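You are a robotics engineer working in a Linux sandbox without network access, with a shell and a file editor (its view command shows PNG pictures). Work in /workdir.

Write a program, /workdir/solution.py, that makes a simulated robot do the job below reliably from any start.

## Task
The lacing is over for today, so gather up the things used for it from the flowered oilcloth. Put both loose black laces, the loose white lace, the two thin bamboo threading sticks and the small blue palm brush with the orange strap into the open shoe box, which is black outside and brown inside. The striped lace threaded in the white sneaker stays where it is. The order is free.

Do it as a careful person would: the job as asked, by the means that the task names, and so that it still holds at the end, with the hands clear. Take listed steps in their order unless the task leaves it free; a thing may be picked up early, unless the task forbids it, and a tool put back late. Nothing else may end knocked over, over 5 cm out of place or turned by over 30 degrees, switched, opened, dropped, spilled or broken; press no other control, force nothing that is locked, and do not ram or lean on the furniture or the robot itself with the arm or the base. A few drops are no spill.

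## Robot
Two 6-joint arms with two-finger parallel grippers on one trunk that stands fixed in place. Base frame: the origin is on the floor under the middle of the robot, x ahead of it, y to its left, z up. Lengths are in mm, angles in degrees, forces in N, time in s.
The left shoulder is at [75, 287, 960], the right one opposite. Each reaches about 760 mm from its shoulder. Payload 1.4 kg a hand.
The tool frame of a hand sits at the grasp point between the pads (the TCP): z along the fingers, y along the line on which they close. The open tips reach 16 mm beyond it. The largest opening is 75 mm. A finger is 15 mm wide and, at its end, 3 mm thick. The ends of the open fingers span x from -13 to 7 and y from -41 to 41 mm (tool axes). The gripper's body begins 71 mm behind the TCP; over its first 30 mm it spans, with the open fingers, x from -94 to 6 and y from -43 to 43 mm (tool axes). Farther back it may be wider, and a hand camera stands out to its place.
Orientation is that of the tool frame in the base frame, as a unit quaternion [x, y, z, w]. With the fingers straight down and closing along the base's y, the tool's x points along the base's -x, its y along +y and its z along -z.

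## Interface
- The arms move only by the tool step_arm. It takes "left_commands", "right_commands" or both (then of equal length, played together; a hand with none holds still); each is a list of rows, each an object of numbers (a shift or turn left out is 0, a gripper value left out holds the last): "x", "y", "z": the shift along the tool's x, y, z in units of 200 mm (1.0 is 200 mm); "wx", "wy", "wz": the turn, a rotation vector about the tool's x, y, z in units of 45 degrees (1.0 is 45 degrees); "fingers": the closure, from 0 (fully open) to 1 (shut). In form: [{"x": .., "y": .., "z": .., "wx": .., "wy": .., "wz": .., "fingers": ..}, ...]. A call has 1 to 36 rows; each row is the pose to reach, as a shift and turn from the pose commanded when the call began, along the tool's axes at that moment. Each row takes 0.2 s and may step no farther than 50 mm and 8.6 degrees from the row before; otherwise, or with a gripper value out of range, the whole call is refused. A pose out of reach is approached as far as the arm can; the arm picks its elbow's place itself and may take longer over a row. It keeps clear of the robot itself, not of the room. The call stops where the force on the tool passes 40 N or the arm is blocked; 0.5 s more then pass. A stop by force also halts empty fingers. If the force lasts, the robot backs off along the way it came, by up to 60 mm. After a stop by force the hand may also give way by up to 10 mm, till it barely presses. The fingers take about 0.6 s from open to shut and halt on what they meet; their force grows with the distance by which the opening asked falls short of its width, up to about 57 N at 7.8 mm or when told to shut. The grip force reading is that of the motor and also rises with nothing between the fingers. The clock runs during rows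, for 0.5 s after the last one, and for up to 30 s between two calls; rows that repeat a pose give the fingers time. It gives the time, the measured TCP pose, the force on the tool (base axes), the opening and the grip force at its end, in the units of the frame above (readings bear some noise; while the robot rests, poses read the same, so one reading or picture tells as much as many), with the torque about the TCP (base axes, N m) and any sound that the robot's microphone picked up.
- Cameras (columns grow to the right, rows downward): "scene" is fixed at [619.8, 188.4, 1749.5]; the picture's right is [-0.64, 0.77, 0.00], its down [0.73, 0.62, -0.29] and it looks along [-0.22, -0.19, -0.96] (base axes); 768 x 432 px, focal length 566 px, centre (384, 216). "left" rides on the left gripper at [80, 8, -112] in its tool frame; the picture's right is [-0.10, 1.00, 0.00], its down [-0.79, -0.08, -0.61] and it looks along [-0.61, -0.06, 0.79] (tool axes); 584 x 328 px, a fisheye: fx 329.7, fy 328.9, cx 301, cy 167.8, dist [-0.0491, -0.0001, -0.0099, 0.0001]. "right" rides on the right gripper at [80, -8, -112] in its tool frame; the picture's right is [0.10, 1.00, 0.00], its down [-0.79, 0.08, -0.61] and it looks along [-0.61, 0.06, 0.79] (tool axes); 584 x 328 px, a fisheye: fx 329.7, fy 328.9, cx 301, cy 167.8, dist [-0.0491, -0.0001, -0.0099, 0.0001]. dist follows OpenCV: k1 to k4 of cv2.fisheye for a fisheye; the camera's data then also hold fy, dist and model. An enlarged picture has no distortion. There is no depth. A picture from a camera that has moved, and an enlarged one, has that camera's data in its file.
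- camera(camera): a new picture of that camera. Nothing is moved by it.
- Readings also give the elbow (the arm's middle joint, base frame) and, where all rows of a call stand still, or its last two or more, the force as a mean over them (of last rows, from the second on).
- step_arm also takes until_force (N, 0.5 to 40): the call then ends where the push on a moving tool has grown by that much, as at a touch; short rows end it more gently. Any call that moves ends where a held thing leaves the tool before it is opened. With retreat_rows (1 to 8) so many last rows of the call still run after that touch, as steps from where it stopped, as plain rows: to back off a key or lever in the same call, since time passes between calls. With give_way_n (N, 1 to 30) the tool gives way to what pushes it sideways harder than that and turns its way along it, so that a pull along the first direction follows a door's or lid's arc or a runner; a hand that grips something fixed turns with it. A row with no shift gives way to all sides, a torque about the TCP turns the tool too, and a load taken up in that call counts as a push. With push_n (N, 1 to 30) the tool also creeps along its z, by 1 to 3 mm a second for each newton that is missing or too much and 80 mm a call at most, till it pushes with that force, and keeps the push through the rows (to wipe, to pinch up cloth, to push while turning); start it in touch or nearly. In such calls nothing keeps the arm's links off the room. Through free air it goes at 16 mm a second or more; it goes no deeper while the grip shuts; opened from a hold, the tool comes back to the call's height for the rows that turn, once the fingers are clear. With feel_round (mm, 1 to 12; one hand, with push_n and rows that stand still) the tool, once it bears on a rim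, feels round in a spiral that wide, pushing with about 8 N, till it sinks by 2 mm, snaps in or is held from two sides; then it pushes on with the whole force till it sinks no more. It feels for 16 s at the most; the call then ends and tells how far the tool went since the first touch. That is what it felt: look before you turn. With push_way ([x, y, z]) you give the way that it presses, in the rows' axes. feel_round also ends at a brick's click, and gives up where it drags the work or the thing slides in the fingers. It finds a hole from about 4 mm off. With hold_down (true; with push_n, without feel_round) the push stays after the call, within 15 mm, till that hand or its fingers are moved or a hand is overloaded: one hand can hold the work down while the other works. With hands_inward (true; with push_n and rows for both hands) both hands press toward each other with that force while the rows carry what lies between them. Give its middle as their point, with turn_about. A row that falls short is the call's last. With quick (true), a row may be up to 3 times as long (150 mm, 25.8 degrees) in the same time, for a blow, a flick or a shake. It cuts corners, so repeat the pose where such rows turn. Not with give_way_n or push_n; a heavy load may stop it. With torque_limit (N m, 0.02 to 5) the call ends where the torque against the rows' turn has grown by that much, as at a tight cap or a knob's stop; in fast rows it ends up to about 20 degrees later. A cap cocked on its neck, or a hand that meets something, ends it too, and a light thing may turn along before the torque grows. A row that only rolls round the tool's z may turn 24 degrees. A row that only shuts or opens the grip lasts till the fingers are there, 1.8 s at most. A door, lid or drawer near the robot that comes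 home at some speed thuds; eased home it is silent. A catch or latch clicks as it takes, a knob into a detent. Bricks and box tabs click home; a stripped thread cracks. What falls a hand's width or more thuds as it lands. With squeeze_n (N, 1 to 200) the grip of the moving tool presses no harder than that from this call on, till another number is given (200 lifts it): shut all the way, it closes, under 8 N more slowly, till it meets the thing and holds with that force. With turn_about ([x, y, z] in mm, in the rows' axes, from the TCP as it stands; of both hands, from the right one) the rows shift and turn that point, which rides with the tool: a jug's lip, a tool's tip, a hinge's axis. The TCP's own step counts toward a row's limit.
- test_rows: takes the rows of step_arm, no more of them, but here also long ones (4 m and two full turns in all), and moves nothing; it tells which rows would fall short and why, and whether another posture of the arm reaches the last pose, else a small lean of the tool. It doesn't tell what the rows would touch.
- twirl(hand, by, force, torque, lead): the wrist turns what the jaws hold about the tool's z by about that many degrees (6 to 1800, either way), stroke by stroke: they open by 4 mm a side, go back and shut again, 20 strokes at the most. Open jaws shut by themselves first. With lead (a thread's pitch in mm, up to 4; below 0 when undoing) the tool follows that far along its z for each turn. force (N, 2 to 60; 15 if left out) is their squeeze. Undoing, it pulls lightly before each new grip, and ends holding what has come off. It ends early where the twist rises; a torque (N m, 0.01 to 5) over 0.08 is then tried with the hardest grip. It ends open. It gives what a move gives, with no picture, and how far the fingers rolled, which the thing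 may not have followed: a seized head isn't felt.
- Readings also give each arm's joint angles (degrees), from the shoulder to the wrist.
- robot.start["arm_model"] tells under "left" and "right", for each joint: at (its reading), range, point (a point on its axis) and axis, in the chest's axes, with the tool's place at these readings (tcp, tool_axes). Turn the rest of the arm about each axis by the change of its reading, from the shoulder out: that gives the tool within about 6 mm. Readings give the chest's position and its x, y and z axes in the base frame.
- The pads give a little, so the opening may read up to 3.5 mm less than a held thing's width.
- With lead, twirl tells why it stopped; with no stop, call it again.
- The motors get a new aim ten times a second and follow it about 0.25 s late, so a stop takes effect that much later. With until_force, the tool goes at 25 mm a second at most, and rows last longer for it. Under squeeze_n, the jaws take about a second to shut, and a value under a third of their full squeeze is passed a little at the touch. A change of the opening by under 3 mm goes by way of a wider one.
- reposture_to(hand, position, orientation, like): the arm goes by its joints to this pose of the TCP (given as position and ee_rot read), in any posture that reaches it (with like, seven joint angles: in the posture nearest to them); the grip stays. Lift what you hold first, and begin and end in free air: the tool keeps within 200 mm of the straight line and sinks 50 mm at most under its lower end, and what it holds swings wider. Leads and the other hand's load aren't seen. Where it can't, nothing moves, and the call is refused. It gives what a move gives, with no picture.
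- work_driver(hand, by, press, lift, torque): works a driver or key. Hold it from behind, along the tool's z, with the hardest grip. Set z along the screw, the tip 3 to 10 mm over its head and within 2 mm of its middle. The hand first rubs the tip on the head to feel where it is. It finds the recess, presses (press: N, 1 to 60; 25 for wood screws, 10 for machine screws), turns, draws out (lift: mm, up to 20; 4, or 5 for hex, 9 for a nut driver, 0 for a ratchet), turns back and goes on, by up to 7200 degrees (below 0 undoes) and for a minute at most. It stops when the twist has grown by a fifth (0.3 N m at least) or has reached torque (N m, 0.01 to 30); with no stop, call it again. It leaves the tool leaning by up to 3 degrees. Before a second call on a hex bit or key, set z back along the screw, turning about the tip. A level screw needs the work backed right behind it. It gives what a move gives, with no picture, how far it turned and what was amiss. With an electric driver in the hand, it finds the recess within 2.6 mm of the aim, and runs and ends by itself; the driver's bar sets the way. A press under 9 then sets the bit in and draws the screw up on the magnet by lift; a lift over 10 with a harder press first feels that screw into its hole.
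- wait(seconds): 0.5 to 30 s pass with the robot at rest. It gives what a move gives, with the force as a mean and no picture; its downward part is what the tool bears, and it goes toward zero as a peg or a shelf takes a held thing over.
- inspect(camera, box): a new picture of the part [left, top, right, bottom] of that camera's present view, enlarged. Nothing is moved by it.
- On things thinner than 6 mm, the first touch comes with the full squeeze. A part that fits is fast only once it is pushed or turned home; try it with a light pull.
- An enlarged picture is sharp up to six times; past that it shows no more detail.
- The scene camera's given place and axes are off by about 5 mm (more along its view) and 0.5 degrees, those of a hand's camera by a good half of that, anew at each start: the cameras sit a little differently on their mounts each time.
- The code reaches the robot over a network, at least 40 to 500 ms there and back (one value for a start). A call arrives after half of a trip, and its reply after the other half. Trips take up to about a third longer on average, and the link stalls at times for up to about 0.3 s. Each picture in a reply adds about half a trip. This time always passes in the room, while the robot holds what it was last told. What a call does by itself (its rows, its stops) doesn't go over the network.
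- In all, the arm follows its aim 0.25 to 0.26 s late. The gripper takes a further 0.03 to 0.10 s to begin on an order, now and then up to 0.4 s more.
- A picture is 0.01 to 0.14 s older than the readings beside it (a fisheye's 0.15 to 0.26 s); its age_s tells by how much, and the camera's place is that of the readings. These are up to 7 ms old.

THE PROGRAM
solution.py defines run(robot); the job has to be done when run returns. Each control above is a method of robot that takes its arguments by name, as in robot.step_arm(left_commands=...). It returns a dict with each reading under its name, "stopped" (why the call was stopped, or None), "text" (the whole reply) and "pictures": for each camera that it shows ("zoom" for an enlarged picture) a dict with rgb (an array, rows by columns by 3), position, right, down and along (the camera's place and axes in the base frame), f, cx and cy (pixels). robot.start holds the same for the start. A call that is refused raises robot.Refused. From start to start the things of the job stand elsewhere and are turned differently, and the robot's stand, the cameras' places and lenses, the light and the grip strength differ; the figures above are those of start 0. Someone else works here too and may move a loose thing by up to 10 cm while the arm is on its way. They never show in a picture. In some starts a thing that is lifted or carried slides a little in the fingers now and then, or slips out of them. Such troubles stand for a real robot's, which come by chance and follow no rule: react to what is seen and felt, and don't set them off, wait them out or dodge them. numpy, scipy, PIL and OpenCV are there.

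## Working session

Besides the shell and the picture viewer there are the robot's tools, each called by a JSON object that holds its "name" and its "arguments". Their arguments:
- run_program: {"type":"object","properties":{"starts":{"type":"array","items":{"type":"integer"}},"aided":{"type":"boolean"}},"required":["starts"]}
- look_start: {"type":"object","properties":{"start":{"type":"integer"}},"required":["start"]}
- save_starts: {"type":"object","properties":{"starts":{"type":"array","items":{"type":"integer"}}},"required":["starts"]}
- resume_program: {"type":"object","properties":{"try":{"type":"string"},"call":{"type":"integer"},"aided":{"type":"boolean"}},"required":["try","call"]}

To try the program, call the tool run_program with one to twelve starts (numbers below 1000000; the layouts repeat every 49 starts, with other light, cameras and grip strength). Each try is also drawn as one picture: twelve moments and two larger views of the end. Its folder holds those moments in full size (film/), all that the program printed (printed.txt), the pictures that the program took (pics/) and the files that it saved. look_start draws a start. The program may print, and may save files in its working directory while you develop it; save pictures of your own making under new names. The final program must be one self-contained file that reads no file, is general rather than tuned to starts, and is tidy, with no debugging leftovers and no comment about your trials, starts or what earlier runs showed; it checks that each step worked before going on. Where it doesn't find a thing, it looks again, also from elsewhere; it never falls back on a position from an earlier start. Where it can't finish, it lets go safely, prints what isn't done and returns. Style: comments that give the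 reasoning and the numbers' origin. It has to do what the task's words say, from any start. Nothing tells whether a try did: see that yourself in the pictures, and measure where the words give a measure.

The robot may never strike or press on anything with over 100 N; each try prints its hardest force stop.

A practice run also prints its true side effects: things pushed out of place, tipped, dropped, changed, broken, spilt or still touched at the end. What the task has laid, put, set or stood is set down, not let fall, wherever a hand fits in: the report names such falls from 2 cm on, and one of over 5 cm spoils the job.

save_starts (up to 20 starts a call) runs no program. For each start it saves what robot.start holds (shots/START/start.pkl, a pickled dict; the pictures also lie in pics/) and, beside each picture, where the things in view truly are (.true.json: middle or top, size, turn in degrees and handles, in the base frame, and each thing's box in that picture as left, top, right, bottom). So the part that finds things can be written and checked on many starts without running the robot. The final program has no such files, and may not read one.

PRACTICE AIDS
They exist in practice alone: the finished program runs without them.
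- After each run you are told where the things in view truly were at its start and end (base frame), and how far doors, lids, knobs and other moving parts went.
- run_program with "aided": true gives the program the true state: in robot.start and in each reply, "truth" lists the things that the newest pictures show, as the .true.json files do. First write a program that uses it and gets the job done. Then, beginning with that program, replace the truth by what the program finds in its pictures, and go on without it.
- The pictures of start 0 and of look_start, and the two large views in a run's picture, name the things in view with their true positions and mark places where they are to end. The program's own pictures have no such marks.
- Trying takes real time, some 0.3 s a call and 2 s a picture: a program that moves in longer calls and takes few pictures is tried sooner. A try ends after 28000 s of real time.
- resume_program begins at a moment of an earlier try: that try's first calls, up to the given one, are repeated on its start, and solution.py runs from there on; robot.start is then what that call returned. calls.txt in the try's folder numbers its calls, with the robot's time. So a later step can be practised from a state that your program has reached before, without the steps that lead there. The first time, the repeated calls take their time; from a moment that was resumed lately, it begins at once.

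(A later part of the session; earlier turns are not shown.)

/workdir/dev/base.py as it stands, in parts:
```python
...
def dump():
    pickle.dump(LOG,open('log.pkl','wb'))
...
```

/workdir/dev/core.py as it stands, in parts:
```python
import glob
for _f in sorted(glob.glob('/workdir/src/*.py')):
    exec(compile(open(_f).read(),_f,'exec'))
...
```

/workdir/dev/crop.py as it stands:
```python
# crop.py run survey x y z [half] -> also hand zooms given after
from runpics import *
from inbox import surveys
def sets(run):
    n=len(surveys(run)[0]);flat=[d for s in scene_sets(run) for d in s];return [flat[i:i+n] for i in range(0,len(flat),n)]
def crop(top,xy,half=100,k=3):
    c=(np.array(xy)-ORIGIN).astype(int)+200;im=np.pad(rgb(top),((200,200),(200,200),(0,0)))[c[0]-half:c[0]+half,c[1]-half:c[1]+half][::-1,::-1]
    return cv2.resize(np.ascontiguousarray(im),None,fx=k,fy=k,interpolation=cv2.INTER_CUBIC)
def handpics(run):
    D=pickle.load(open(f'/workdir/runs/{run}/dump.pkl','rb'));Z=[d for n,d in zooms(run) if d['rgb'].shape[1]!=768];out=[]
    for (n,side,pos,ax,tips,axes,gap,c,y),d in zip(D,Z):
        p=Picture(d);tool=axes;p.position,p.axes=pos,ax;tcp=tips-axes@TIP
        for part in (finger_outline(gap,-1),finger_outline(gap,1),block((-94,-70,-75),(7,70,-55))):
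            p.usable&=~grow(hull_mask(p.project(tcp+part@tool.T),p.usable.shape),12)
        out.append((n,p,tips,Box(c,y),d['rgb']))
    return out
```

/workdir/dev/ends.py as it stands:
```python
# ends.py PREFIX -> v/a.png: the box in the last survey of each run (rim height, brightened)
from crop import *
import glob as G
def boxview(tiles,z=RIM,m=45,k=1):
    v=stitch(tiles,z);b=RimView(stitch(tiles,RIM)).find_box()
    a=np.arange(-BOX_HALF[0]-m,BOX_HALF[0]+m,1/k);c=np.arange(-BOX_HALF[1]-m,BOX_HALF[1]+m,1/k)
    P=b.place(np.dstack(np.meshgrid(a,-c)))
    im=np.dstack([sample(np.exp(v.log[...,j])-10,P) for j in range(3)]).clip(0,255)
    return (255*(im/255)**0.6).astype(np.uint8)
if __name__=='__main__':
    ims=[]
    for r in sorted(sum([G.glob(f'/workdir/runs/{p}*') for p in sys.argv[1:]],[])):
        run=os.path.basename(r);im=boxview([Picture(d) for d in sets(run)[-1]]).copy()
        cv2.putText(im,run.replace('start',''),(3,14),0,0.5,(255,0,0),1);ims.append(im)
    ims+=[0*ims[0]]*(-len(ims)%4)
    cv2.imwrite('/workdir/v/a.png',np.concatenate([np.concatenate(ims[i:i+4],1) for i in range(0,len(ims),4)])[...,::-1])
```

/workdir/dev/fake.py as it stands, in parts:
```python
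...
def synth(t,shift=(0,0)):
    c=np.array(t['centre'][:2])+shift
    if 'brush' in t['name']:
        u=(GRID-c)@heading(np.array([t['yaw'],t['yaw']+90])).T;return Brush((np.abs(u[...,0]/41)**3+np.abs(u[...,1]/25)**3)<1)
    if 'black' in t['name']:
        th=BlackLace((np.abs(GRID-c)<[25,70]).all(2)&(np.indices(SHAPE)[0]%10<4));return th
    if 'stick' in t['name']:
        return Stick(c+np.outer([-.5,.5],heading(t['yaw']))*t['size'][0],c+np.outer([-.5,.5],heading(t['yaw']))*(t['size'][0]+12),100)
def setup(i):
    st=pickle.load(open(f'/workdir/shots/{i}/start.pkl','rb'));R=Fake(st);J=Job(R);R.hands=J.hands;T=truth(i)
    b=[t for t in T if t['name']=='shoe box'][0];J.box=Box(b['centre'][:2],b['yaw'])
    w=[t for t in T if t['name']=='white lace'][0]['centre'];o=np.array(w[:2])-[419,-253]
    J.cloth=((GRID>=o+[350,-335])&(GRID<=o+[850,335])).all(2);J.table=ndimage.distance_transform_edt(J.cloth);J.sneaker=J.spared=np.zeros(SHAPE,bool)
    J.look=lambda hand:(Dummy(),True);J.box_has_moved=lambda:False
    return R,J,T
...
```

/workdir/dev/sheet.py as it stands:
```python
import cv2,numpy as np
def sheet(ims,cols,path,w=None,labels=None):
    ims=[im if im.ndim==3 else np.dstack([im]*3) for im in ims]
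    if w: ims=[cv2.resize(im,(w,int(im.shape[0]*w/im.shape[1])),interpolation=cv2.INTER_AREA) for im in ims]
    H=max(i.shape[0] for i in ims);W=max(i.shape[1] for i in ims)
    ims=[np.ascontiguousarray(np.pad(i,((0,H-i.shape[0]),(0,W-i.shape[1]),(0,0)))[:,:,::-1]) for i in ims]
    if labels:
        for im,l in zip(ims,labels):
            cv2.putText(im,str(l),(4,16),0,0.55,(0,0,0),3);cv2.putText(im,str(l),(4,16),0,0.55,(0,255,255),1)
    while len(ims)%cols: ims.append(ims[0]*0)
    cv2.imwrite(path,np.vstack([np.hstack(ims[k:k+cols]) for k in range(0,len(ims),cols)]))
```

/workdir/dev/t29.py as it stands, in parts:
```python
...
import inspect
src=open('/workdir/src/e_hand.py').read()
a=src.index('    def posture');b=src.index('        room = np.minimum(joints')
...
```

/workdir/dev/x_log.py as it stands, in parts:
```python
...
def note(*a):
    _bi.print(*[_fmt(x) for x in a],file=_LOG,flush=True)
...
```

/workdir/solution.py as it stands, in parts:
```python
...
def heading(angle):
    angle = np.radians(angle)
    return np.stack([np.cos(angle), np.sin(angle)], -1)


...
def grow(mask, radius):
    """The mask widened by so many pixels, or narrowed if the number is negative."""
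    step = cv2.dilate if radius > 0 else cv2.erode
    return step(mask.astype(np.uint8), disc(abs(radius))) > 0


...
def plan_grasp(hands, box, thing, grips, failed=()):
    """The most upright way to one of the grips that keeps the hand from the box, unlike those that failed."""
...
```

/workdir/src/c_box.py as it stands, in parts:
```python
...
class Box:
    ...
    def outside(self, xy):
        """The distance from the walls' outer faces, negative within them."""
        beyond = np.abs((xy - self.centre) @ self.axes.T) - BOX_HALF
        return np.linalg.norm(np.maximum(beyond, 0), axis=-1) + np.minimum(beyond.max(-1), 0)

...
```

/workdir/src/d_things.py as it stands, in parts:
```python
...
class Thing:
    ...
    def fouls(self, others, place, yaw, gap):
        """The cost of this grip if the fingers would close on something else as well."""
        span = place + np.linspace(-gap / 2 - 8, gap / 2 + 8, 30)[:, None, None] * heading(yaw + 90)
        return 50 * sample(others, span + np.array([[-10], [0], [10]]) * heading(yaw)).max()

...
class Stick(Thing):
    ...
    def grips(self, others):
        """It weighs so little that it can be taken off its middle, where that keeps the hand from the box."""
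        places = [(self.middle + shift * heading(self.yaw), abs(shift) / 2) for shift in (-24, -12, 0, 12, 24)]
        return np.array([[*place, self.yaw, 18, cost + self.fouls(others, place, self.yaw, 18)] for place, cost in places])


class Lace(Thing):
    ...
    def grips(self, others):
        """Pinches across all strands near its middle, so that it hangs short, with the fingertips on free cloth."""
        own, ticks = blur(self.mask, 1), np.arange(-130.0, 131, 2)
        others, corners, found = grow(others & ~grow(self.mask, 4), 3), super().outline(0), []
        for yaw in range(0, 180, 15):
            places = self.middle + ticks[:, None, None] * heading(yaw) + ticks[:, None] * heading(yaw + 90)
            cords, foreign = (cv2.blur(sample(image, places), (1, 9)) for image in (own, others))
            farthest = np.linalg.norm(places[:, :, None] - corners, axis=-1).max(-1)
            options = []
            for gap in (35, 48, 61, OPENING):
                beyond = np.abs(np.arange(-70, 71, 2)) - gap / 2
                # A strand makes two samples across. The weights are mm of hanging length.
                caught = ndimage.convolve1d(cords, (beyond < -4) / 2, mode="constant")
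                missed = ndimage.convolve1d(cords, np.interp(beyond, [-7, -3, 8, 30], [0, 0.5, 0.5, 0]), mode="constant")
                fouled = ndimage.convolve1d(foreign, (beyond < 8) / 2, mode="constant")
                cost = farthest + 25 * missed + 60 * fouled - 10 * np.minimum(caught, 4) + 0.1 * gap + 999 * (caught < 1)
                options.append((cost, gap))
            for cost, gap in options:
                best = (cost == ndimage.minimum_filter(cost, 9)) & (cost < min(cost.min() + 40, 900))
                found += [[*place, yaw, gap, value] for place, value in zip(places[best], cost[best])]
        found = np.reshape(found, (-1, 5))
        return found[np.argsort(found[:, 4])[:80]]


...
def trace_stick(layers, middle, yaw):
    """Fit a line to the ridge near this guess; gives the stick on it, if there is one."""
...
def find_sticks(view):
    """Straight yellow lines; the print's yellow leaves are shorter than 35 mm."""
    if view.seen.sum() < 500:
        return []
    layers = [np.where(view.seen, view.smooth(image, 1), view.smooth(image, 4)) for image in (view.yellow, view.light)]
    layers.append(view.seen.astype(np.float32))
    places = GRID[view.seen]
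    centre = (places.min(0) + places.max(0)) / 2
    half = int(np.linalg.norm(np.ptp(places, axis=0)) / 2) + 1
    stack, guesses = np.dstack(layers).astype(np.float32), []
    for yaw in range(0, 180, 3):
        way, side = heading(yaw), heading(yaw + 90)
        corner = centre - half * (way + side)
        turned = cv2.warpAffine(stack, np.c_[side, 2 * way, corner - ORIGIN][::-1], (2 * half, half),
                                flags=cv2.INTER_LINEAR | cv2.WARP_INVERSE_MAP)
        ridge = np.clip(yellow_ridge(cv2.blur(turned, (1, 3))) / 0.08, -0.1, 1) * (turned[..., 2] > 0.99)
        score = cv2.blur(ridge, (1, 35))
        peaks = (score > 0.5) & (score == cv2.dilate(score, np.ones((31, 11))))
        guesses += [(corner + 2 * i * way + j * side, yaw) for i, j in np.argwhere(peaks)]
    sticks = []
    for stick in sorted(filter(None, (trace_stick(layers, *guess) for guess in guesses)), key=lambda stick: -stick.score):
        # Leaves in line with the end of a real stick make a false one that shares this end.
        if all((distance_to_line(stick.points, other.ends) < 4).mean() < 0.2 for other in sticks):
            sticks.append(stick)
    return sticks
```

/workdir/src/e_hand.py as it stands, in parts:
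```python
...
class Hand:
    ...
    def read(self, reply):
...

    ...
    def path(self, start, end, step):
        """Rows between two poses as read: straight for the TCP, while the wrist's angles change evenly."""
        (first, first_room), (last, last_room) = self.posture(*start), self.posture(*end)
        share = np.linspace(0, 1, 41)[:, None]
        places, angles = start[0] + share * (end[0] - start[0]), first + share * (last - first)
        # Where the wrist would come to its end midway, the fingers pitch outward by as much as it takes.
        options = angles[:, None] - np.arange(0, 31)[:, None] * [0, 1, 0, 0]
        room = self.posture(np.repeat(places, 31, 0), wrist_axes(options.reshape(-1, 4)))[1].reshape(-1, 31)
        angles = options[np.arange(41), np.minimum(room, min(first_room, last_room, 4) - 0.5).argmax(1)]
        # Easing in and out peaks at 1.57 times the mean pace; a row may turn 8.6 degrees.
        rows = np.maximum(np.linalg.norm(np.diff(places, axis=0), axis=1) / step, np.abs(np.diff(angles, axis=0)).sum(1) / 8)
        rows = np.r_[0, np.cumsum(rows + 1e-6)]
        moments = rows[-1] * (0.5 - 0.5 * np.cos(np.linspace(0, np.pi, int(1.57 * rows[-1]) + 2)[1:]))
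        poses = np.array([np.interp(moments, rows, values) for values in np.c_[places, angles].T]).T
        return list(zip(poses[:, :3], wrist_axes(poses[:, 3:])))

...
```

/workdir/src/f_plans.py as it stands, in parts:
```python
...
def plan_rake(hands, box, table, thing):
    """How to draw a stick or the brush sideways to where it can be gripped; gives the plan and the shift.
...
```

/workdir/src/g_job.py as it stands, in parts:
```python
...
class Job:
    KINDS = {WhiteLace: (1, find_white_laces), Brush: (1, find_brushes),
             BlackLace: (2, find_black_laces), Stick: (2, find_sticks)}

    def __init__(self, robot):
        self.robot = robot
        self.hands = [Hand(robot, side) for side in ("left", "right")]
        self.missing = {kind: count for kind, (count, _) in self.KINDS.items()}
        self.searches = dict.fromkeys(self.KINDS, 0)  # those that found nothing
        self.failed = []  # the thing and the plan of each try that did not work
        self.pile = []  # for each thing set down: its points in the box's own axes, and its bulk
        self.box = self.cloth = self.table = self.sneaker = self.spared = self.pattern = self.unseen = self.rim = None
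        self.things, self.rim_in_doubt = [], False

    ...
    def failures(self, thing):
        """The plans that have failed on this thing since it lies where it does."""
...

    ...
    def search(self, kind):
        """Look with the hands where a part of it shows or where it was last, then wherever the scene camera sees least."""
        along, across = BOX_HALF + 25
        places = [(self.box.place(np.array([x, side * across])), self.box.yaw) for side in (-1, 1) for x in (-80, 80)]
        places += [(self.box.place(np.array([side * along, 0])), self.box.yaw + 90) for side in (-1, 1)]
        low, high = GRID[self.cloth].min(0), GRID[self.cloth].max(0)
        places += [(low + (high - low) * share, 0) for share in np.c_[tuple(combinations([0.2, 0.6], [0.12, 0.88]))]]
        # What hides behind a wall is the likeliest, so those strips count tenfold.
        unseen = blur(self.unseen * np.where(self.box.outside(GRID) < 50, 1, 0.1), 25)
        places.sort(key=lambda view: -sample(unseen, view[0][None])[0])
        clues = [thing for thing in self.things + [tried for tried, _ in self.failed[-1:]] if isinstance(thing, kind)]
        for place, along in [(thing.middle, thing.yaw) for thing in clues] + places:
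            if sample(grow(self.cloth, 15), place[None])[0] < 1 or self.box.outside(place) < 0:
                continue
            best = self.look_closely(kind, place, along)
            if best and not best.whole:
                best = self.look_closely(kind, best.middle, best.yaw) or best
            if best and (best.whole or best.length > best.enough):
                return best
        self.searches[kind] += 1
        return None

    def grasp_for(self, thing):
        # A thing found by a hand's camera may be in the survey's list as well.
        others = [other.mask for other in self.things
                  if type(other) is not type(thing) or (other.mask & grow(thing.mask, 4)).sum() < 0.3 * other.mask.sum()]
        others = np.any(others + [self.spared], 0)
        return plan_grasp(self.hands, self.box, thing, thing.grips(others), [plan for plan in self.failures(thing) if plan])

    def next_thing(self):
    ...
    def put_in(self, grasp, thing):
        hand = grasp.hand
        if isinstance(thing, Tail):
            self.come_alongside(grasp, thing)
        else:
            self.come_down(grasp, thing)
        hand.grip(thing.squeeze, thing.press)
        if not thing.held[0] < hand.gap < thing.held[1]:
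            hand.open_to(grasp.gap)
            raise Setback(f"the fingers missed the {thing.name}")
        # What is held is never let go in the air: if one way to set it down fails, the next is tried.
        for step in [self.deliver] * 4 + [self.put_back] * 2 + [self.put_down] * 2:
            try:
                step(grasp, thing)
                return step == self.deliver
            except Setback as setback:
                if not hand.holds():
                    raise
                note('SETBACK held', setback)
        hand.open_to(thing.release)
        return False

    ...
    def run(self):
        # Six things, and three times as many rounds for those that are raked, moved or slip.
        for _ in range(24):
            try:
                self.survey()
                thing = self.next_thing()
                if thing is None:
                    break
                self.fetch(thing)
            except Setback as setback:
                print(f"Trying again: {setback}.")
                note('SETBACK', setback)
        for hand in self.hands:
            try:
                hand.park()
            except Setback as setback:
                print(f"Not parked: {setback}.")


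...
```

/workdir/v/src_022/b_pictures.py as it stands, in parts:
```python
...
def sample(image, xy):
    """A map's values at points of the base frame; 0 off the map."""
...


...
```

```bash
cd /workdir && cp -r src v/src_026 && python3 - <<'E'
import re
def sub(f,a,b):
    s=open(f).read(); assert s.count(a)==1,(f,a,s.count(a)); open(f,'w').write(s.replace(a,b))
f='src/d_things.py'
sub(f,"""        places = [(self.middle + shift * heading(self.yaw), abs(shift) / 2) for shift in (-24, -12, 0, 12, 24)]
        return np.array([[*place, self.yaw, 18, cost + self.fouls(others, place, self.yaw, 18)] for place, cost in places])
""","""        places = [(self.middle + shift * heading(self.yaw), abs(shift) / 2) for shift in (-24, -12, 0, 12, 24)]
        return np.array([[*place, self.yaw, 18, cost + self.fouls(others, place, self.yaw, 18)]
                         for place, cost in places])
""")
sub(f,"""                caught = ndimage.convolve1d(cords, (beyond < -4) / 2, mode="constant")
                missed = ndimage.convolve1d(cords, np.interp(beyond, [-7, -3, 8, 30], [0, 0.5, 0.5, 0]), mode="constant")
                fouled = ndimage.convolve1d(foreign, (beyond < 8) / 2, mode="constant")
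                cost = farthest + 25 * missed + 60 * fouled - 10 * np.minimum(caught, 4) + 0.1 * gap + 999 * (caught < 1)
                options.append((cost, gap))
""","""                outside = np.interp(beyond, [-7, -3, 8, 30], [0, 1, 1, 0])
                caught = ndimage.convolve1d(cords, (beyond < -4) / 2, mode="constant")
                missed = ndimage.convolve1d(cords, outside / 2, mode="constant")
                fouled = ndimage.convolve1d(foreign, (beyond < 8) / 2, mode="constant")
                cost = farthest + 25 * missed + 60 * fouled - 10 * np.minimum(caught, 4) + 0.1 * gap
                options.append((cost + 999 * (caught < 1), gap))
""")
sub(f,"""    sticks = []
    for stick in sorted(filter(None, (trace_stick(layers, *guess) for guess in guesses)), key=lambda stick: -stick.score):
""","""    traced, sticks = filter(None, (trace_stick(layers, *guess) for guess in guesses)), []
    for stick in sorted(traced, key=lambda stick: -stick.score):
""")
f='src/e_hand.py'
sub(f,"""        # Easing in and out peaks at 1.57 times the mean pace; a row may turn 8.6 degrees.
        rows = np.maximum(np.linalg.norm(np.diff(places, axis=0), axis=1) / step, np.abs(np.diff(angles, axis=0)).sum(1) / 8)
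        rows = np.r_[0, np.cumsum(rows + 1e-6)]
""","""        # Easing in and out peaks at 1.57 times the mean pace; a row may turn 8.6 degrees.
        shifts, turns = np.linalg.norm(np.diff(places, axis=0), axis=1), np.abs(np.diff(angles, axis=0)).sum(1)
        rows = np.r_[0, np.cumsum(np.maximum(shifts / step, turns / 8) + 1e-6)]
""")
f='src/g_job.py'
sub(f,'''        """Look with the hands where a part of it shows or where it was last, then wherever the scene camera sees least."""
''','''        """Look with the hands where a part of it shows or it last was, then where the scene camera sees least."""
''')
sub(f,"""        others = [other.mask for other in self.things
                  if type(other) is not type(thing) or (other.mask & grow(thing.mask, 4)).sum() < 0.3 * other.mask.sum()]
        others = np.any(others + [self.spared], 0)
        return plan_grasp(self.hands, self.box, thing, thing.grips(others), [plan for plan in self.failures(thing) if plan])
""","""        own = grow(thing.mask, 4)
        others = [other.mask for other in self.things
                  if type(other) is not type(thing) or (other.mask & own).sum() < 0.3 * other.mask.sum()]
        grips = thing.grips(np.any(others + [self.spared], 0))
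        return plan_grasp(self.hands, self.box, thing, grips, [plan for plan in self.failures(thing) if plan])
""")
sub(f,"""                note('SETBACK held', setback)
""","""                print(f"Trying again: {setback}.")
                note('SETBACK held', setback)
""")
sub(f,"""    KINDS = {WhiteLace: (1, find_white_laces), Brush: (1, find_brushes),
""","""    # How many there are of each kind, and what finds them. The springy white coil goes in first, under the rest.
    KINDS = {WhiteLace: (1, find_white_laces), Brush: (1, find_brushes),
""")
sub(f,"""        self.missing = {kind: count for kind, (count, _) in self.KINDS.items()}
""","""        self.missing = {kind: count for kind, (count, _) in self.KINDS.items()} | {Tail: 0}
""")
E
cat > dev/build.py <<'E'
import glob,sys,re
src=''.join(open(f).read() for f in sorted(glob.glob('/workdir/src/*.py')))
if len(sys.argv)==1: src=re.sub(r"(?m)^ *note\(.*\n","",src)
for extra in sys.argv[1:]: src+='\n'+open(extra).read()
open('/workdir/solution.py','w').write(src.rstrip()+'\n')
E
cd dev && python3 --version && python3 build.py && python3 -m py_compile ../solution.py && awk 'length>120{print FILENAME": "FNR": "length}' ../solution.py; grep -n "note(" ../solution.py; wc -l ../solution.py
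```

```text
Python 3.13.15
1494 ../solution.py
```

```bash
cd /workdir && sed -i 's/    # How many there are of each kind, and what finds them. The springy white coil goes in first, under the rest./    # How many there are of each kind, and what finds them./' src/g_job.py && cd dev && python3 build.py x_log.py && cat summ.sh && (timeout 400 python3 fake.py 3 2>&1 | tail -5)
```

```text
#!/bin/bash
# brief of runs: summ.sh 014
for d in /workdir/runs/$1_*; do echo "== $(basename $d)"; grep -v 'stops so far' $d/trace.txt | grep '^!\|SETBACK\|Traceback\|located None' | cut -c1-${2:-150} | head -12; done
 3 | blue  c68 p-35 l2 >c56 z732 | black c38 p0 l0 >c23 z726 top1236 | black c38 p0 l0 >c31 z726 top1236 | bambo c0 p0 l0 >c31 z725 | short RAKE | tails 24 24 35 v+, 54 57 38 v+, 24 24 24 v+, 39 39 39 v+,
```

{"name": "run_program", "arguments": {"starts": [98,99,100,101,102,103,104,105,106,107,108,109]}}

```text
start 98: the program ran to its end; ended at 549 s after 335 calls; force stops 0; side effects: none; picture: runs/027_start98/film.png
truly, at the start (base frame, mm): black lace middle [420.0, 271.0, 725.0]; shoe box middle [465.0, 10.0, 778.0], turned 180.0 degrees; black lace middle [545.0, 275.0, 725.0]; bamboo lacing stick middle [514.0, -224.0, 722.0], turned 94.0 degrees; short bamboo stick middle [419.0, 143.0, 722.0], turned 23.0 degrees; white lace middle [419.0, -253.0, 727.0]; blue palm brush middle [603.0, -239.0, 735.0], turned 65.0 degrees
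truly, at the end (base frame, mm): black lace middle [549.0, 23.0, 735.0]; shoe box middle [465.0, 10.0, 778.0], turned 180.0 degrees; black lace middle [518.0, 49.0, 744.0]; bamboo lacing stick middle [511.0, -15.0, 741.0], turned 142.0 degrees; short bamboo stick middle [417.0, -40.0, 726.0], turned 3.0 degrees; white lace middle [575.0, 3.0, 731.0]; blue palm brush middle [436.0, 47.0, 738.0], turned 106.0 degrees
All six things are in the box.

start 99: the program ran to its end; ended at 668 s after 410 calls; force stops 0; side effects: none; picture: runs/027_start99/film.png
truly, at the start (base frame, mm): black lace middle [370.0, 221.0, 725.0]; shoe box middle [386.0, -42.0, 778.0], turned -87.0 degrees; black lace middle [495.0, 225.0, 725.0]; bamboo lacing stick middle [410.0, -215.0, 722.0], turned -180.0 degrees; short bamboo stick middle [369.0, 148.0, 722.0], turned -1.0 degrees; white lace middle [369.0, -302.0, 727.0]; blue palm brush middle [542.0, -198.0, 734.0], turned -66.0 degrees
truly, at the end (base frame, mm): black lace middle [404.0, 52.0, 730.0]; shoe box middle [388.0, -42.0, 778.0], turned -87.0 degrees; black lace middle [411.0, 38.0, 736.0]; bamboo lacing stick middle [450.0, 7.0, 730.0], turned -91.0 degrees; short bamboo stick middle [342.0, -122.0, 726.0], turned -86.0 degrees; white lace middle [341.0, 59.0, 731.0]; blue palm brush middle [390.0, -61.0, 738.0], turned 93.0 degrees
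All six things are in the box.

start 100: the program ran to its end; ended at 665 s after 410 calls; force stops 0; side effects: none; picture: runs/027_start100/film.png
truly, at the start (base frame, mm): black lace middle [370.0, 271.0, 725.0]; shoe box middle [442.0, -37.0, 778.0], turned 1.0 degrees; black lace middle [495.0, 275.0, 725.0]; bamboo lacing stick middle [388.0, -159.0, 722.0], turned -6.0 degrees; short bamboo stick middle [342.0, 174.0, 722.0], turned 35.0 degrees; white lace middle [369.0, -253.0, 727.0]; blue palm brush middle [525.0, -246.0, 734.0], turned 159.0 degrees
truly, at the end (base frame, mm): black lace middle [542.0, -26.0, 730.0]; shoe box middle [443.0, -46.0, 778.0], turned 0.0 degrees; black lace middle [522.0, -4.0, 737.0]; bamboo lacing stick middle [406.0, 10.0, 731.0], turned 5.0 degrees; short bamboo stick middle [356.0, -92.0, 726.0], turned 30.0 degrees; white lace middle [340.0, -48.0, 733.0]; blue palm brush middle [437.0, -41.0, 738.0], turned -170.0 degrees
Trying again: the left hand's camera does not find the cloth's print.
All six things are in the box.

start 101: the program ran to its end; ended at 614 s after 384 calls; force stops 0; side effects: none; picture: runs/027_start101/film.png
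truly, at the start (base frame, mm): black lace middle [420.0, 221.0, 725.0]; shoe box middle [453.0, -42.0, 778.0], turned 88.0 degrees; black lace middle [545.0, 225.0, 725.0]; bamboo lacing stick middle [410.0, -256.0, 722.0], turned 4.0 degrees; short bamboo stick middle [430.0, 125.0, 722.0], turned -180.0 degrees; white lace middle [419.0, -303.0, 727.0]; blue palm brush middle [616.0, -187.0, 735.0], turned -85.0 degrees
truly, at the end (base frame, mm): black lace middle [488.0, 29.0, 732.0]; shoe box middle [454.0, -48.0, 778.0], turned 89.0 degrees; black lace middle [464.0, 23.0, 736.0]; bamboo lacing stick middle [422.0, -19.0, 733.0], turned -48.0 degrees; short bamboo stick middle [502.0, -33.0, 738.0], turned 74.0 degrees; white lace middle [467.0, -65.0, 729.0]; blue palm brush middle [476.0, -148.0, 742.0], turned 112.0 degrees
All six things are in the box.

start 102: the program ran to its end; ended at 582 s after 369 calls; force stops 0; side effects: none; picture: runs/027_start102/film.png
truly, at the start (base frame, mm): black lace middle [370.0, 271.0, 725.0]; shoe box middle [414.0, 4.0, 778.0], turned 95.0 degrees; black lace middle [495.0, 275.0, 725.0]; bamboo lacing stick middle [445.0, -194.0, 722.0], turned -9.0 degrees; short bamboo stick middle [380.0, 175.0, 722.0], turned -180.0 degrees; white lace middle [369.0, -253.0, 727.0]; blue palm brush middle [444.0, -290.0, 734.0], turned 81.0 degrees
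truly, at the end (base frame, mm): black lace middle [430.0, 81.0, 731.0]; shoe box middle [414.0, 4.0, 778.0], turned 94.0 degrees; black lace middle [438.0, 73.0, 735.0]; bamboo lacing stick middle [403.0, -1.0, 726.0], turned -70.0 degrees; short bamboo stick middle [433.0, 35.0, 740.0], turned 95.0 degrees; white lace middle [386.0, 95.0, 732.0]; blue palm brush middle [384.0, -59.0, 740.0], turned 4.0 degrees
All six things are in the box.

start 103: the program ran to its end; ended at 673 s after 378 calls; force stops 0; side effects: none; picture: runs/027_start103/film.png
truly, at the start (base frame, mm): black lace middle [370.0, 221.0, 725.0]; shoe box middle [415.0, -40.0, 778.0], turned -180.0 degrees; black lace middle [495.0, 225.0, 725.0]; bamboo lacing stick middle [484.0, -258.0, 722.0], turned -180.0 degrees; short bamboo stick middle [424.0, 84.0, 722.0], turned -180.0 degrees; white lace middle [369.0, -302.0, 727.0]; blue palm brush middle [503.0, -350.0, 734.0], turned 80.0 degrees
truly, at the end (base frame, mm): black lace middle [487.0, -77.0, 733.0]; shoe box middle [415.0, -49.0, 778.0], turned 180.0 degrees; black lace middle [509.0, -72.0, 736.0]; bamboo lacing stick middle [447.0, 8.0, 728.0], turned -178.0 degrees; short bamboo stick middle [495.0, -18.0, 726.0], turned 48.0 degrees; white lace middle [500.0, -105.0, 730.0]; blue palm brush middle [399.0, -44.0, 738.0], turned -1.0 degrees
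All six things are in the box.

start 104: the program ran to its end; ended at 532 s after 327 calls; force stops 0; side effects: none; picture: runs/027_start104/film.png
truly, at the start (base frame, mm): black lace middle [370.0, 271.0, 725.0]; shoe box middle [428.0, 15.0, 778.0], turned -162.0 degrees; black lace middle [495.0, 275.0, 725.0]; bamboo lacing stick middle [456.0, -177.0, 722.0], turned 6.0 degrees; short bamboo stick middle [412.0, 168.0, 722.0], turned 175.0 degrees; white lace middle [369.0, -253.0, 727.0]; blue palm brush middle [462.0, -255.0, 734.0], turned 83.0 degrees
truly, at the end (base frame, mm): black lace middle [448.0, 31.0, 731.0]; shoe box middle [428.0, 15.0, 778.0], turned -162.0 degrees; black lace middle [484.0, 13.0, 734.0]; bamboo lacing stick middle [463.0, 65.0, 726.0], turned 3.0 degrees; short bamboo stick middle [491.0, 1.0, 735.0], turned -167.0 degrees; white lace middle [484.0, -28.0, 731.0]; blue palm brush middle [383.0, -33.0, 738.0], turned 109.0 degrees
All six things are in the box.

start 105: the program ran to its end; ended at 647 s after 393 calls; force stops 0; side effects: none; picture: runs/027_start105/film.png
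truly, at the start (base frame, mm): black lace middle [420.0, 271.0, 725.0]; shoe box middle [480.0, -6.0, 778.0], turned 174.0 degrees; black lace middle [545.0, 275.0, 725.0]; bamboo lacing stick middle [582.0, -125.0, 722.0], turned 4.0 degrees; short bamboo stick middle [443.0, 160.0, 722.0], turned 147.0 degrees; white lace middle [419.0, -252.0, 727.0]; blue palm brush middle [518.0, -223.0, 734.0], turned -164.0 degrees
truly, at the end (base frame, mm): black lace middle [538.0, 23.0, 728.0]; shoe box middle [480.0, -3.0, 778.0], turned 175.0 degrees; black lace middle [530.0, 30.0, 733.0]; bamboo lacing stick middle [522.0, -44.0, 740.0], turned -6.0 degrees; short bamboo stick middle [539.0, -10.0, 726.0], turned 157.0 degrees; white lace middle [409.0, 46.0, 736.0]; blue palm brush middle [427.0, -29.0, 738.0], turned -94.0 degrees
All six things are in the box.

start 106: the program ran to its end; ended at 606 s after 374 calls; force stops 0; side effects: none; picture: runs/027_start106/film.png
truly, at the start (base frame, mm): black lace middle [420.0, 271.0, 725.0]; shoe box middle [505.0, 27.0, 778.0], turned 177.0 degrees; black lace middle [545.0, 275.0, 725.0]; bamboo lacing stick middle [523.0, -121.0, 722.0], turned 12.0 degrees; short bamboo stick middle [430.0, 175.0, 722.0], turned -180.0 degrees; white lace middle [419.0, -252.0, 727.0]; blue palm brush middle [571.0, -226.0, 734.0], turned -104.0 degrees
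truly, at the end (base frame, mm): black lace middle [583.0, 53.0, 731.0]; shoe box middle [505.0, 27.0, 778.0], turned 177.0 degrees; black lace middle [575.0, 46.0, 737.0]; bamboo lacing stick middle [555.0, 11.0, 741.0], turned 4.0 degrees; short bamboo stick middle [518.0, 79.0, 726.0], turned 33.0 degrees; white lace middle [414.0, 80.0, 732.0]; blue palm brush middle [473.0, -8.0, 738.0], turned 118.0 degrees
All six things are in the box.

start 107: the program ran to its end; ended at 586 s after 350 calls; force stops 0; side effects: none; picture: runs/027_start107/film.png
truly, at the start (base frame, mm): black lace middle [420.0, 221.0, 725.0]; shoe box middle [498.0, -70.0, 778.0], turned -1.0 degrees; black lace middle [545.0, 225.0, 725.0]; bamboo lacing stick middle [422.0, -189.0, 722.0], turned 11.0 degrees; short bamboo stick middle [386.0, 109.0, 722.0], turned 150.0 degrees; white lace middle [419.0, -303.0, 727.0]; blue palm brush middle [509.0, -348.0, 734.0], turned -73.0 degrees
truly, at the end (base frame, mm): black lace middle [522.0, -87.0, 730.0]; shoe box middle [498.0, -70.0, 778.0], turned -1.0 degrees; black lace middle [561.0, -91.0, 731.0]; bamboo lacing stick middle [542.0, -120.0, 734.0], turned -15.0 degrees; short bamboo stick middle [475.0, -52.0, 726.0], turned 59.0 degrees; white lace middle [405.0, -59.0, 729.0]; blue palm brush middle [417.0, -78.0, 747.0], turned 178.0 degrees
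Trying again: the left hand's camera does not find the cloth's print.
All six things are in the box.

start 108: the program ran to its end; ended at 672 s after 355 calls; force stops 0; side effects: none; picture: runs/027_start108/film.png
truly, at the start (base frame, mm): black lace middle [420.0, 271.0, 725.0]; shoe box middle [504.0, -13.0, 778.0], turned 6.0 degrees; black lace middle [545.0, 275.0, 725.0]; bamboo lacing stick middle [464.0, -150.0, 722.0], turned -5.0 degrees; short bamboo stick middle [460.0, 155.0, 722.0], turned -20.0 degrees; white lace middle [419.0, -252.0, 727.0]; blue palm brush middle [493.0, -255.0, 734.0], turned -85.0 degrees
truly, at the end (base frame, mm): black lace middle [595.0, 20.0, 730.0]; shoe box middle [504.0, -13.0, 778.0], turned 6.0 degrees; black lace middle [568.0, 35.0, 735.0]; bamboo lacing stick middle [475.0, 4.0, 726.0], turned -11.0 degrees; short bamboo stick middle [442.0, -56.0, 726.0], turned 34.0 degrees; white lace middle [603.0, -40.0, 731.0]; blue palm brush middle [508.0, -52.0, 740.0], turned -55.0 degrees
All six things are in the box.

start 109: the program ran to its end; ended at 786 s after 366 calls; force stops 0; side effects: none; picture: runs/027_start109/film.png
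truly, at the start (base frame, mm): black lace middle [420.0, 321.0, 725.0]; shoe box middle [490.0, 35.0, 778.0], turned -167.0 degrees; black lace middle [545.0, 325.0, 725.0]; bamboo lacing stick middle [466.0, -138.0, 722.0], turned -10.0 degrees; short bamboo stick middle [544.0, 201.0, 722.0], turned -4.0 degrees; white lace middle [419.0, -202.0, 727.0]; blue palm brush middle [672.0, -238.0, 734.0], turned 89.0 degrees
truly, at the end (base frame, mm): black lace middle [421.0, -3.0, 730.0]; shoe box middle [490.0, 35.0, 778.0], turned -167.0 degrees; black lace middle [486.0, 62.0, 733.0]; bamboo lacing stick middle [463.0, 17.0, 726.0], turned 147.0 degrees; short bamboo stick middle [640.0, 173.0, 722.0], turned -3.0 degrees; white lace middle [535.0, 40.0, 730.0]; blue palm brush middle [589.0, 30.0, 744.0], turned -29.0 degrees
Trying again: the bamboo stick has been moved.
Trying again: no hand can get at the bamboo stick.
Trying again: no hand can get at the bamboo stick.
Trying again: no hand can get at the bamboo stick.
Trying again: no hand can get at the bamboo stick.
Trying again: no hand can get at the bamboo stick.
Not known to be in the box: 1 x bamboo stick
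```

```bash
cd /workdir && grep -n 'FETCH\|SETBACK\|SURVEY\|things' runs/027_start109/trace.txt | cut -c1-220 | tail -22; cd dev && python3 ends.py 027; cat core.py; sed -n 1,60p fake.py
```

```text
521:SURVEY box [493.5  30.6] 13.01
522:  things ((bamboo stick [643.2 168.4] 351 True 114 93.84))
523:FETCH bamboo stick [643.2 168.4] None None
524:SETBACK no hand can get at the bamboo stick
531:SURVEY box [493.5  30.6] 13.01
532:  things ((bamboo stick [643.2 168.4] 350 True 114 93.75))
533:FETCH bamboo stick [643.2 168.4] None None
534:SETBACK no hand can get at the bamboo stick
541:SURVEY box [493.5  30.6] 13.01
542:  things ((bamboo stick [643.2 168.4] 350 True 114 94.19))
543:FETCH bamboo stick [643.2 168.4] None None
544:SETBACK no hand can get at the bamboo stick
551:SURVEY box [493.5  30.6] 13.02
552:  things ((bamboo stick [643.2 168.4] 351 True 114 94.02))
560:  things ()
566:  things ()
577:  things ((bamboo stick [647.5 168.2] 211 True 68 61.01))
583:  things ((bamboo stick [643.8 168.7] 349 True 114 96.06))
592:  things ()
600:  things ((bamboo stick [656.  168.4] 314 True 102 87.93))
608:  things ()
617:  things ((bamboo stick [649.9 168.4] 241 True 78 66.39))
import glob
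for _f in sorted(glob.glob('/workdir/src/*.py')):
    exec(compile(open(_f).read(),_f,'exec'))
import pickle,time,sys
from sheet import sheet
def rgb(top): return np.clip(np.exp(top.log)-10,0,255).astype(np.uint8)
np.set_printoptions(precision=1,suppress=True,linewidth=200)
# kinematic dry run on the true layouts: plans, row limits and joint room
from core import *
from layout import truth
import builtins
LOG=[]
def note(*a): LOG.append(a)
import core; core.note=note
class Fake:
    class Refused(Exception): pass
    def __init__(s,start):
        s.start=start;s.p={k:(np.array(start[k+'_position'],float),Rotation.from_quat(start[k+'_ee_rot']).as_matrix()) for k in('left','right')};s.gap={'left':75,'right':75};s.worst=99;s.rows=0;s.width=0;s.hands=None
    def step_arm(s,**kw):
        side='left' if 'left_commands' in kw else 'right';p0,R0=s.p[side];p,R=p0,R0;h=s.hands[side=='right'];P=[];Q=[]
        assert 1<=len(kw[side+'_commands'])<=36
        for r in kw[side+'_commands']:
            q=p0+R0@np.array([r['x'],r['y'],r['z']])*200;S=R0@Rotation.from_rotvec(np.array([r['wx'],r['wy'],r['wz']])*45,degrees=True).as_matrix()
            assert np.linalg.norm(q-p)<=50 and np.degrees(Rotation.from_matrix(R.T@S).magnitude())<=8.6,(np.linalg.norm(q-p),np.degrees(Rotation.from_matrix(R.T@S).magnitude()))
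            p,R=q,S;P.append(p);Q.append(R);s.rows+=1
        room=h.posture(np.array(P),np.array(Q))[1];s.worst=min(s.worst,room[1:].min() if len(room)>1 else 99)
        s.p[side]=(p,R);g=75*(1-r['fingers']);s.gap[side]=max(g,s.width)
        if g>s.width and 'squeeze_n' in kw: s.width=0
        low=p[2]+(R@TIP)[2]-tip_drop(R,s.gap[side]);pr=p+UP*max(720-low,0)
        return {side+'_position':pr,side+'_ee_rot':Rotation.from_matrix(R).as_quat(),side+'_finger_gap':s.gap[side],side+'_force':[0,0,max(720-low,0)],'stopped':None,'text':''}
def synth(t,shift=(0,0)):
    c=np.array(t['centre'][:2])+shift
    if 'brush' in t['name']:
        u=(GRID-c)@heading(np.array([t['yaw'],t['yaw']+90])).T;return Brush((np.abs(u[...,0]/41)**3+np.abs(u[...,1]/25)**3)<1)
    if 'black' in t['name']:
        th=BlackLace((np.abs(GRID-c)<[25,70]).all(2)&(np.indices(SHAPE)[0]%10<4));return th
    if 'stick' in t['name']:
        return Stick(c+np.outer([-.5,.5],heading(t['yaw']))*t['size'][0],c+np.outer([-.5,.5],heading(t['yaw']))*(t['size'][0]+12),100)
def setup(i):
    st=pickle.load(open(f'/workdir/shots/{i}/start.pkl','rb'));R=Fake(st);J=Job(R);R.hands=J.hands;T=truth(i)
    b=[t for t in T if t['name']=='shoe box'][0];J.box=Box(b['centre'][:2],b['yaw'])
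    w=[t for t in T if t['name']=='white lace'][0]['centre'];o=np.array(w[:2])-[419,-253]
    J.cloth=((GRID>=o+[350,-335])&(GRID<=o+[850,335])).all(2);J.table=ndimage.distance_transform_edt(J.cloth);J.sneaker=J.spared=np.zeros(SHAPE,bool)
    J.look=lambda hand:(Dummy(),True);J.box_has_moved=lambda:False
    return R,J,T
class Dummy:
    position=np.array([0,0,2000.])
    def top(s,z): return Top(np.zeros(SHAPE+(3,),np.float32),np.zeros(SHAPE,bool),None)
def short(p): return p and f'{p.hand.side[0]} {p.tips[:2].round()} c{p.cost:.0f} y{p.yaw:.0f} p{p.pitch:.0f} l{p.lean:.0f}'
if __name__=='__main__':
  for i in (list(map(int,sys.argv[1:])) or range(40)):
    R,J,T=setup(i);out=f'{i:2d}'
    for t in sorted(T,key=lambda t:'brush' not in t['name']):
        th=synth(t)
        if th is None: continue
        J.things=[th];LOG.clear();R.worst=99;g=J.grasp_for(th)
        R.width=0
        o=Hand.grip
        def ot(s,squeeze,press=None):
            if press is not None: R.width=48 if isinstance(th,Brush) else 3.4
            o(s,squeeze,press or 0)
        Hand.grip=ot
        try: J.fetch(th)
        except Setback as e: out+=f' SETBACK {e}'
        Hand.grip=o
        for h in J.hands: h.park()
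        pl=[a[1] for a in LOG if a[0]=='  placing']
```

View /workdir/runs/027_start109/film.png

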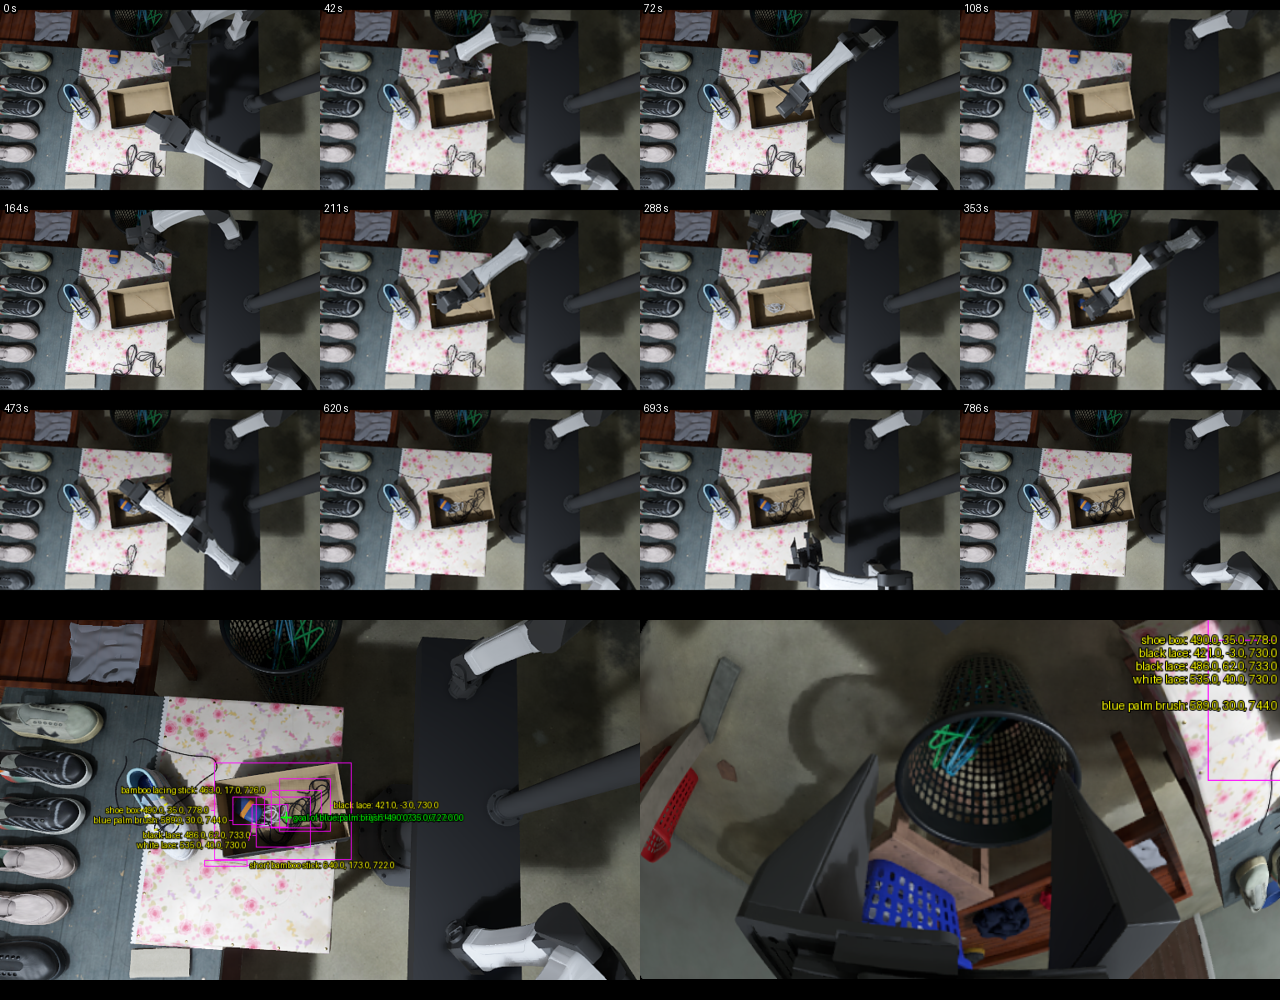

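```bash
cd /workdir/dev && cat layout.py | head -30; cat > t33.py <<'E'
# how often does a moved stick/brush/lace have no plan?
from fake import *
import multiprocessing as mp
def job(i):
    R,J,T=setup(i);rng=np.random.default_rng(i);out=[]
    for t in T:
        if not ('stick' in t['name'] or 'brush' in t['name'] or 'black' in t['name']): continue
        for a in rng.uniform(0,45)+np.arange(0,360,45):
            sh=heading(a)*rng.uniform(60,100)
            th=synth(t,sh)
            if not len(th.points) or J.box.outside(th.points).min()<5 or sample(J.table,th.middle[None])[0]<15: continue
            J.things=[th];g=J.grasp_for(th);r=None
            if g is None: r=plan_rake(J.hands,J.box,J.table,th)
            out.append((i,t['name'],sh,th.middle,th.yaw,J.box.outside(th.points).min(),J.box.outside(th.middle),g and g.cost,bool(r)))
    return out
if __name__=='__main__':
    with mp.Pool(2) as p: res=sum(p.map(job,range(40)),[])
    pickle.dump(res,open('/workdir/v/mc.pkl','wb'))
    for n in sorted({r[1] for r in res}):
        rr=[r for r in res if r[1]==n];print(n,len(rr),'grasp',sum(r[7] is not None for r in rr),'rake',sum(r[8] for r in rr),'none',sum(r[7] is None and not r[8] for r in rr))
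    for r in res:
        if r[7] is None and not r[8]: print(r[0],r[1][:8],r[3].round(),round(r[4]),round(r[5]),round(float(r[6])))
E
time OMP_NUM_THREADS=1 timeout 570 python3 t33.py
```

```text
import json,pickle,numpy as np,cv2,sys
def truth(i):
    T={}
    for c in ['scene','left','right']:
        for t in json.load(open(f'/workdir/shots/{i}/pics/000_{c}.true.json'))['things']:
            T[(t['name'],tuple(t['centre']))]=t
    return list(T.values())
def rect(t):
    a=np.radians(t['yaw']);u=np.array([np.cos(a),np.sin(a)]);v=np.array([-u[1],u[0]]);c=np.array(t['centre'][:2]);s=t['size']
    return np.array([c+sx*u*s[0]/2+sy*v*s[1]/2 for sx,sy in[(1,1),(1,-1),(-1,-1),(-1,1)]])
if __name__=='__main__':
  ims=[]
  for i in range(40):
    im=np.full((300,400,3),255,np.uint8)
    P=lambda p:(int((400-p[1])/2*16),int((780-p[0])/2*16))
    T=truth(i)
    box=[t for t in T if t['name']=='shoe box'][0]; B=rect(box).astype(np.float32)
    s=f'{i:2d} size {box["size"]}'
    for t in T:
        pts=rect(t) if 'size' in t else np.array(t['corners'])[:,:2]
        col={'shoe box':(0,80,160),'black lace':(0,0,0),'white lace':(160,160,160),'blue palm brush':(255,0,0)}.get(t['name'],(0,160,0))
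        cv2.polylines(im,[np.array([P(p) for p in pts])],True,col,1,cv2.LINE_AA,4)
        if 'stick' in t['name']:
            a=(pts[0]+pts[1])/2;b=(pts[2]+pts[3])/2
            s+=f" {t['name'][:6]} {t['size']} d(ends,mid)="+str([int(-cv2.pointPolygonTest(B,tuple(map(float,q)),True)) for q in (a,(a+b)/2,b)])+f" tilt {t['tilt']} {t['foot_top_z']}"
    print(s)
    cv2.putText(im,str(i),(5,20),0,0.6,(0,0,255),1); cv2.rectangle(im,(0,0),(399,299),(200,200,200))
    ims.append(im)
  for k in range(2):
    cv2.imwrite(f'/workdir/v/lay{k}.png',np.vstack([np.hstack(ims[k*20+r*4:k*20+r*4+4]) for r in range(5)]))
bamboo lacing stick 202 grasp 191 rake 11 none 0
black lace 331 grasp 331 rake 0 none 0
blue palm brush 238 grasp 227 rake 4 none 7
short bamboo stick 174 grasp 165 rake 8 none 1
3 blue pal [ 703. -166.] 95 133 159
3 blue pal [ 600. -120.] 95 28 54
11 blue pal [ 731. -204.] 89 152 193
11 blue pal [ 765. -262.] 89 220 260
17 blue pal [ 721. -227.] 112 133 174
17 blue pal [ 688. -176.] 112 72 113
28 short ba [318. 110.] 180 14 22
34 blue pal [668. -85.] 137 28 68
real	1m49.782s
user	3m27.091s
sys	0m4.109s
```

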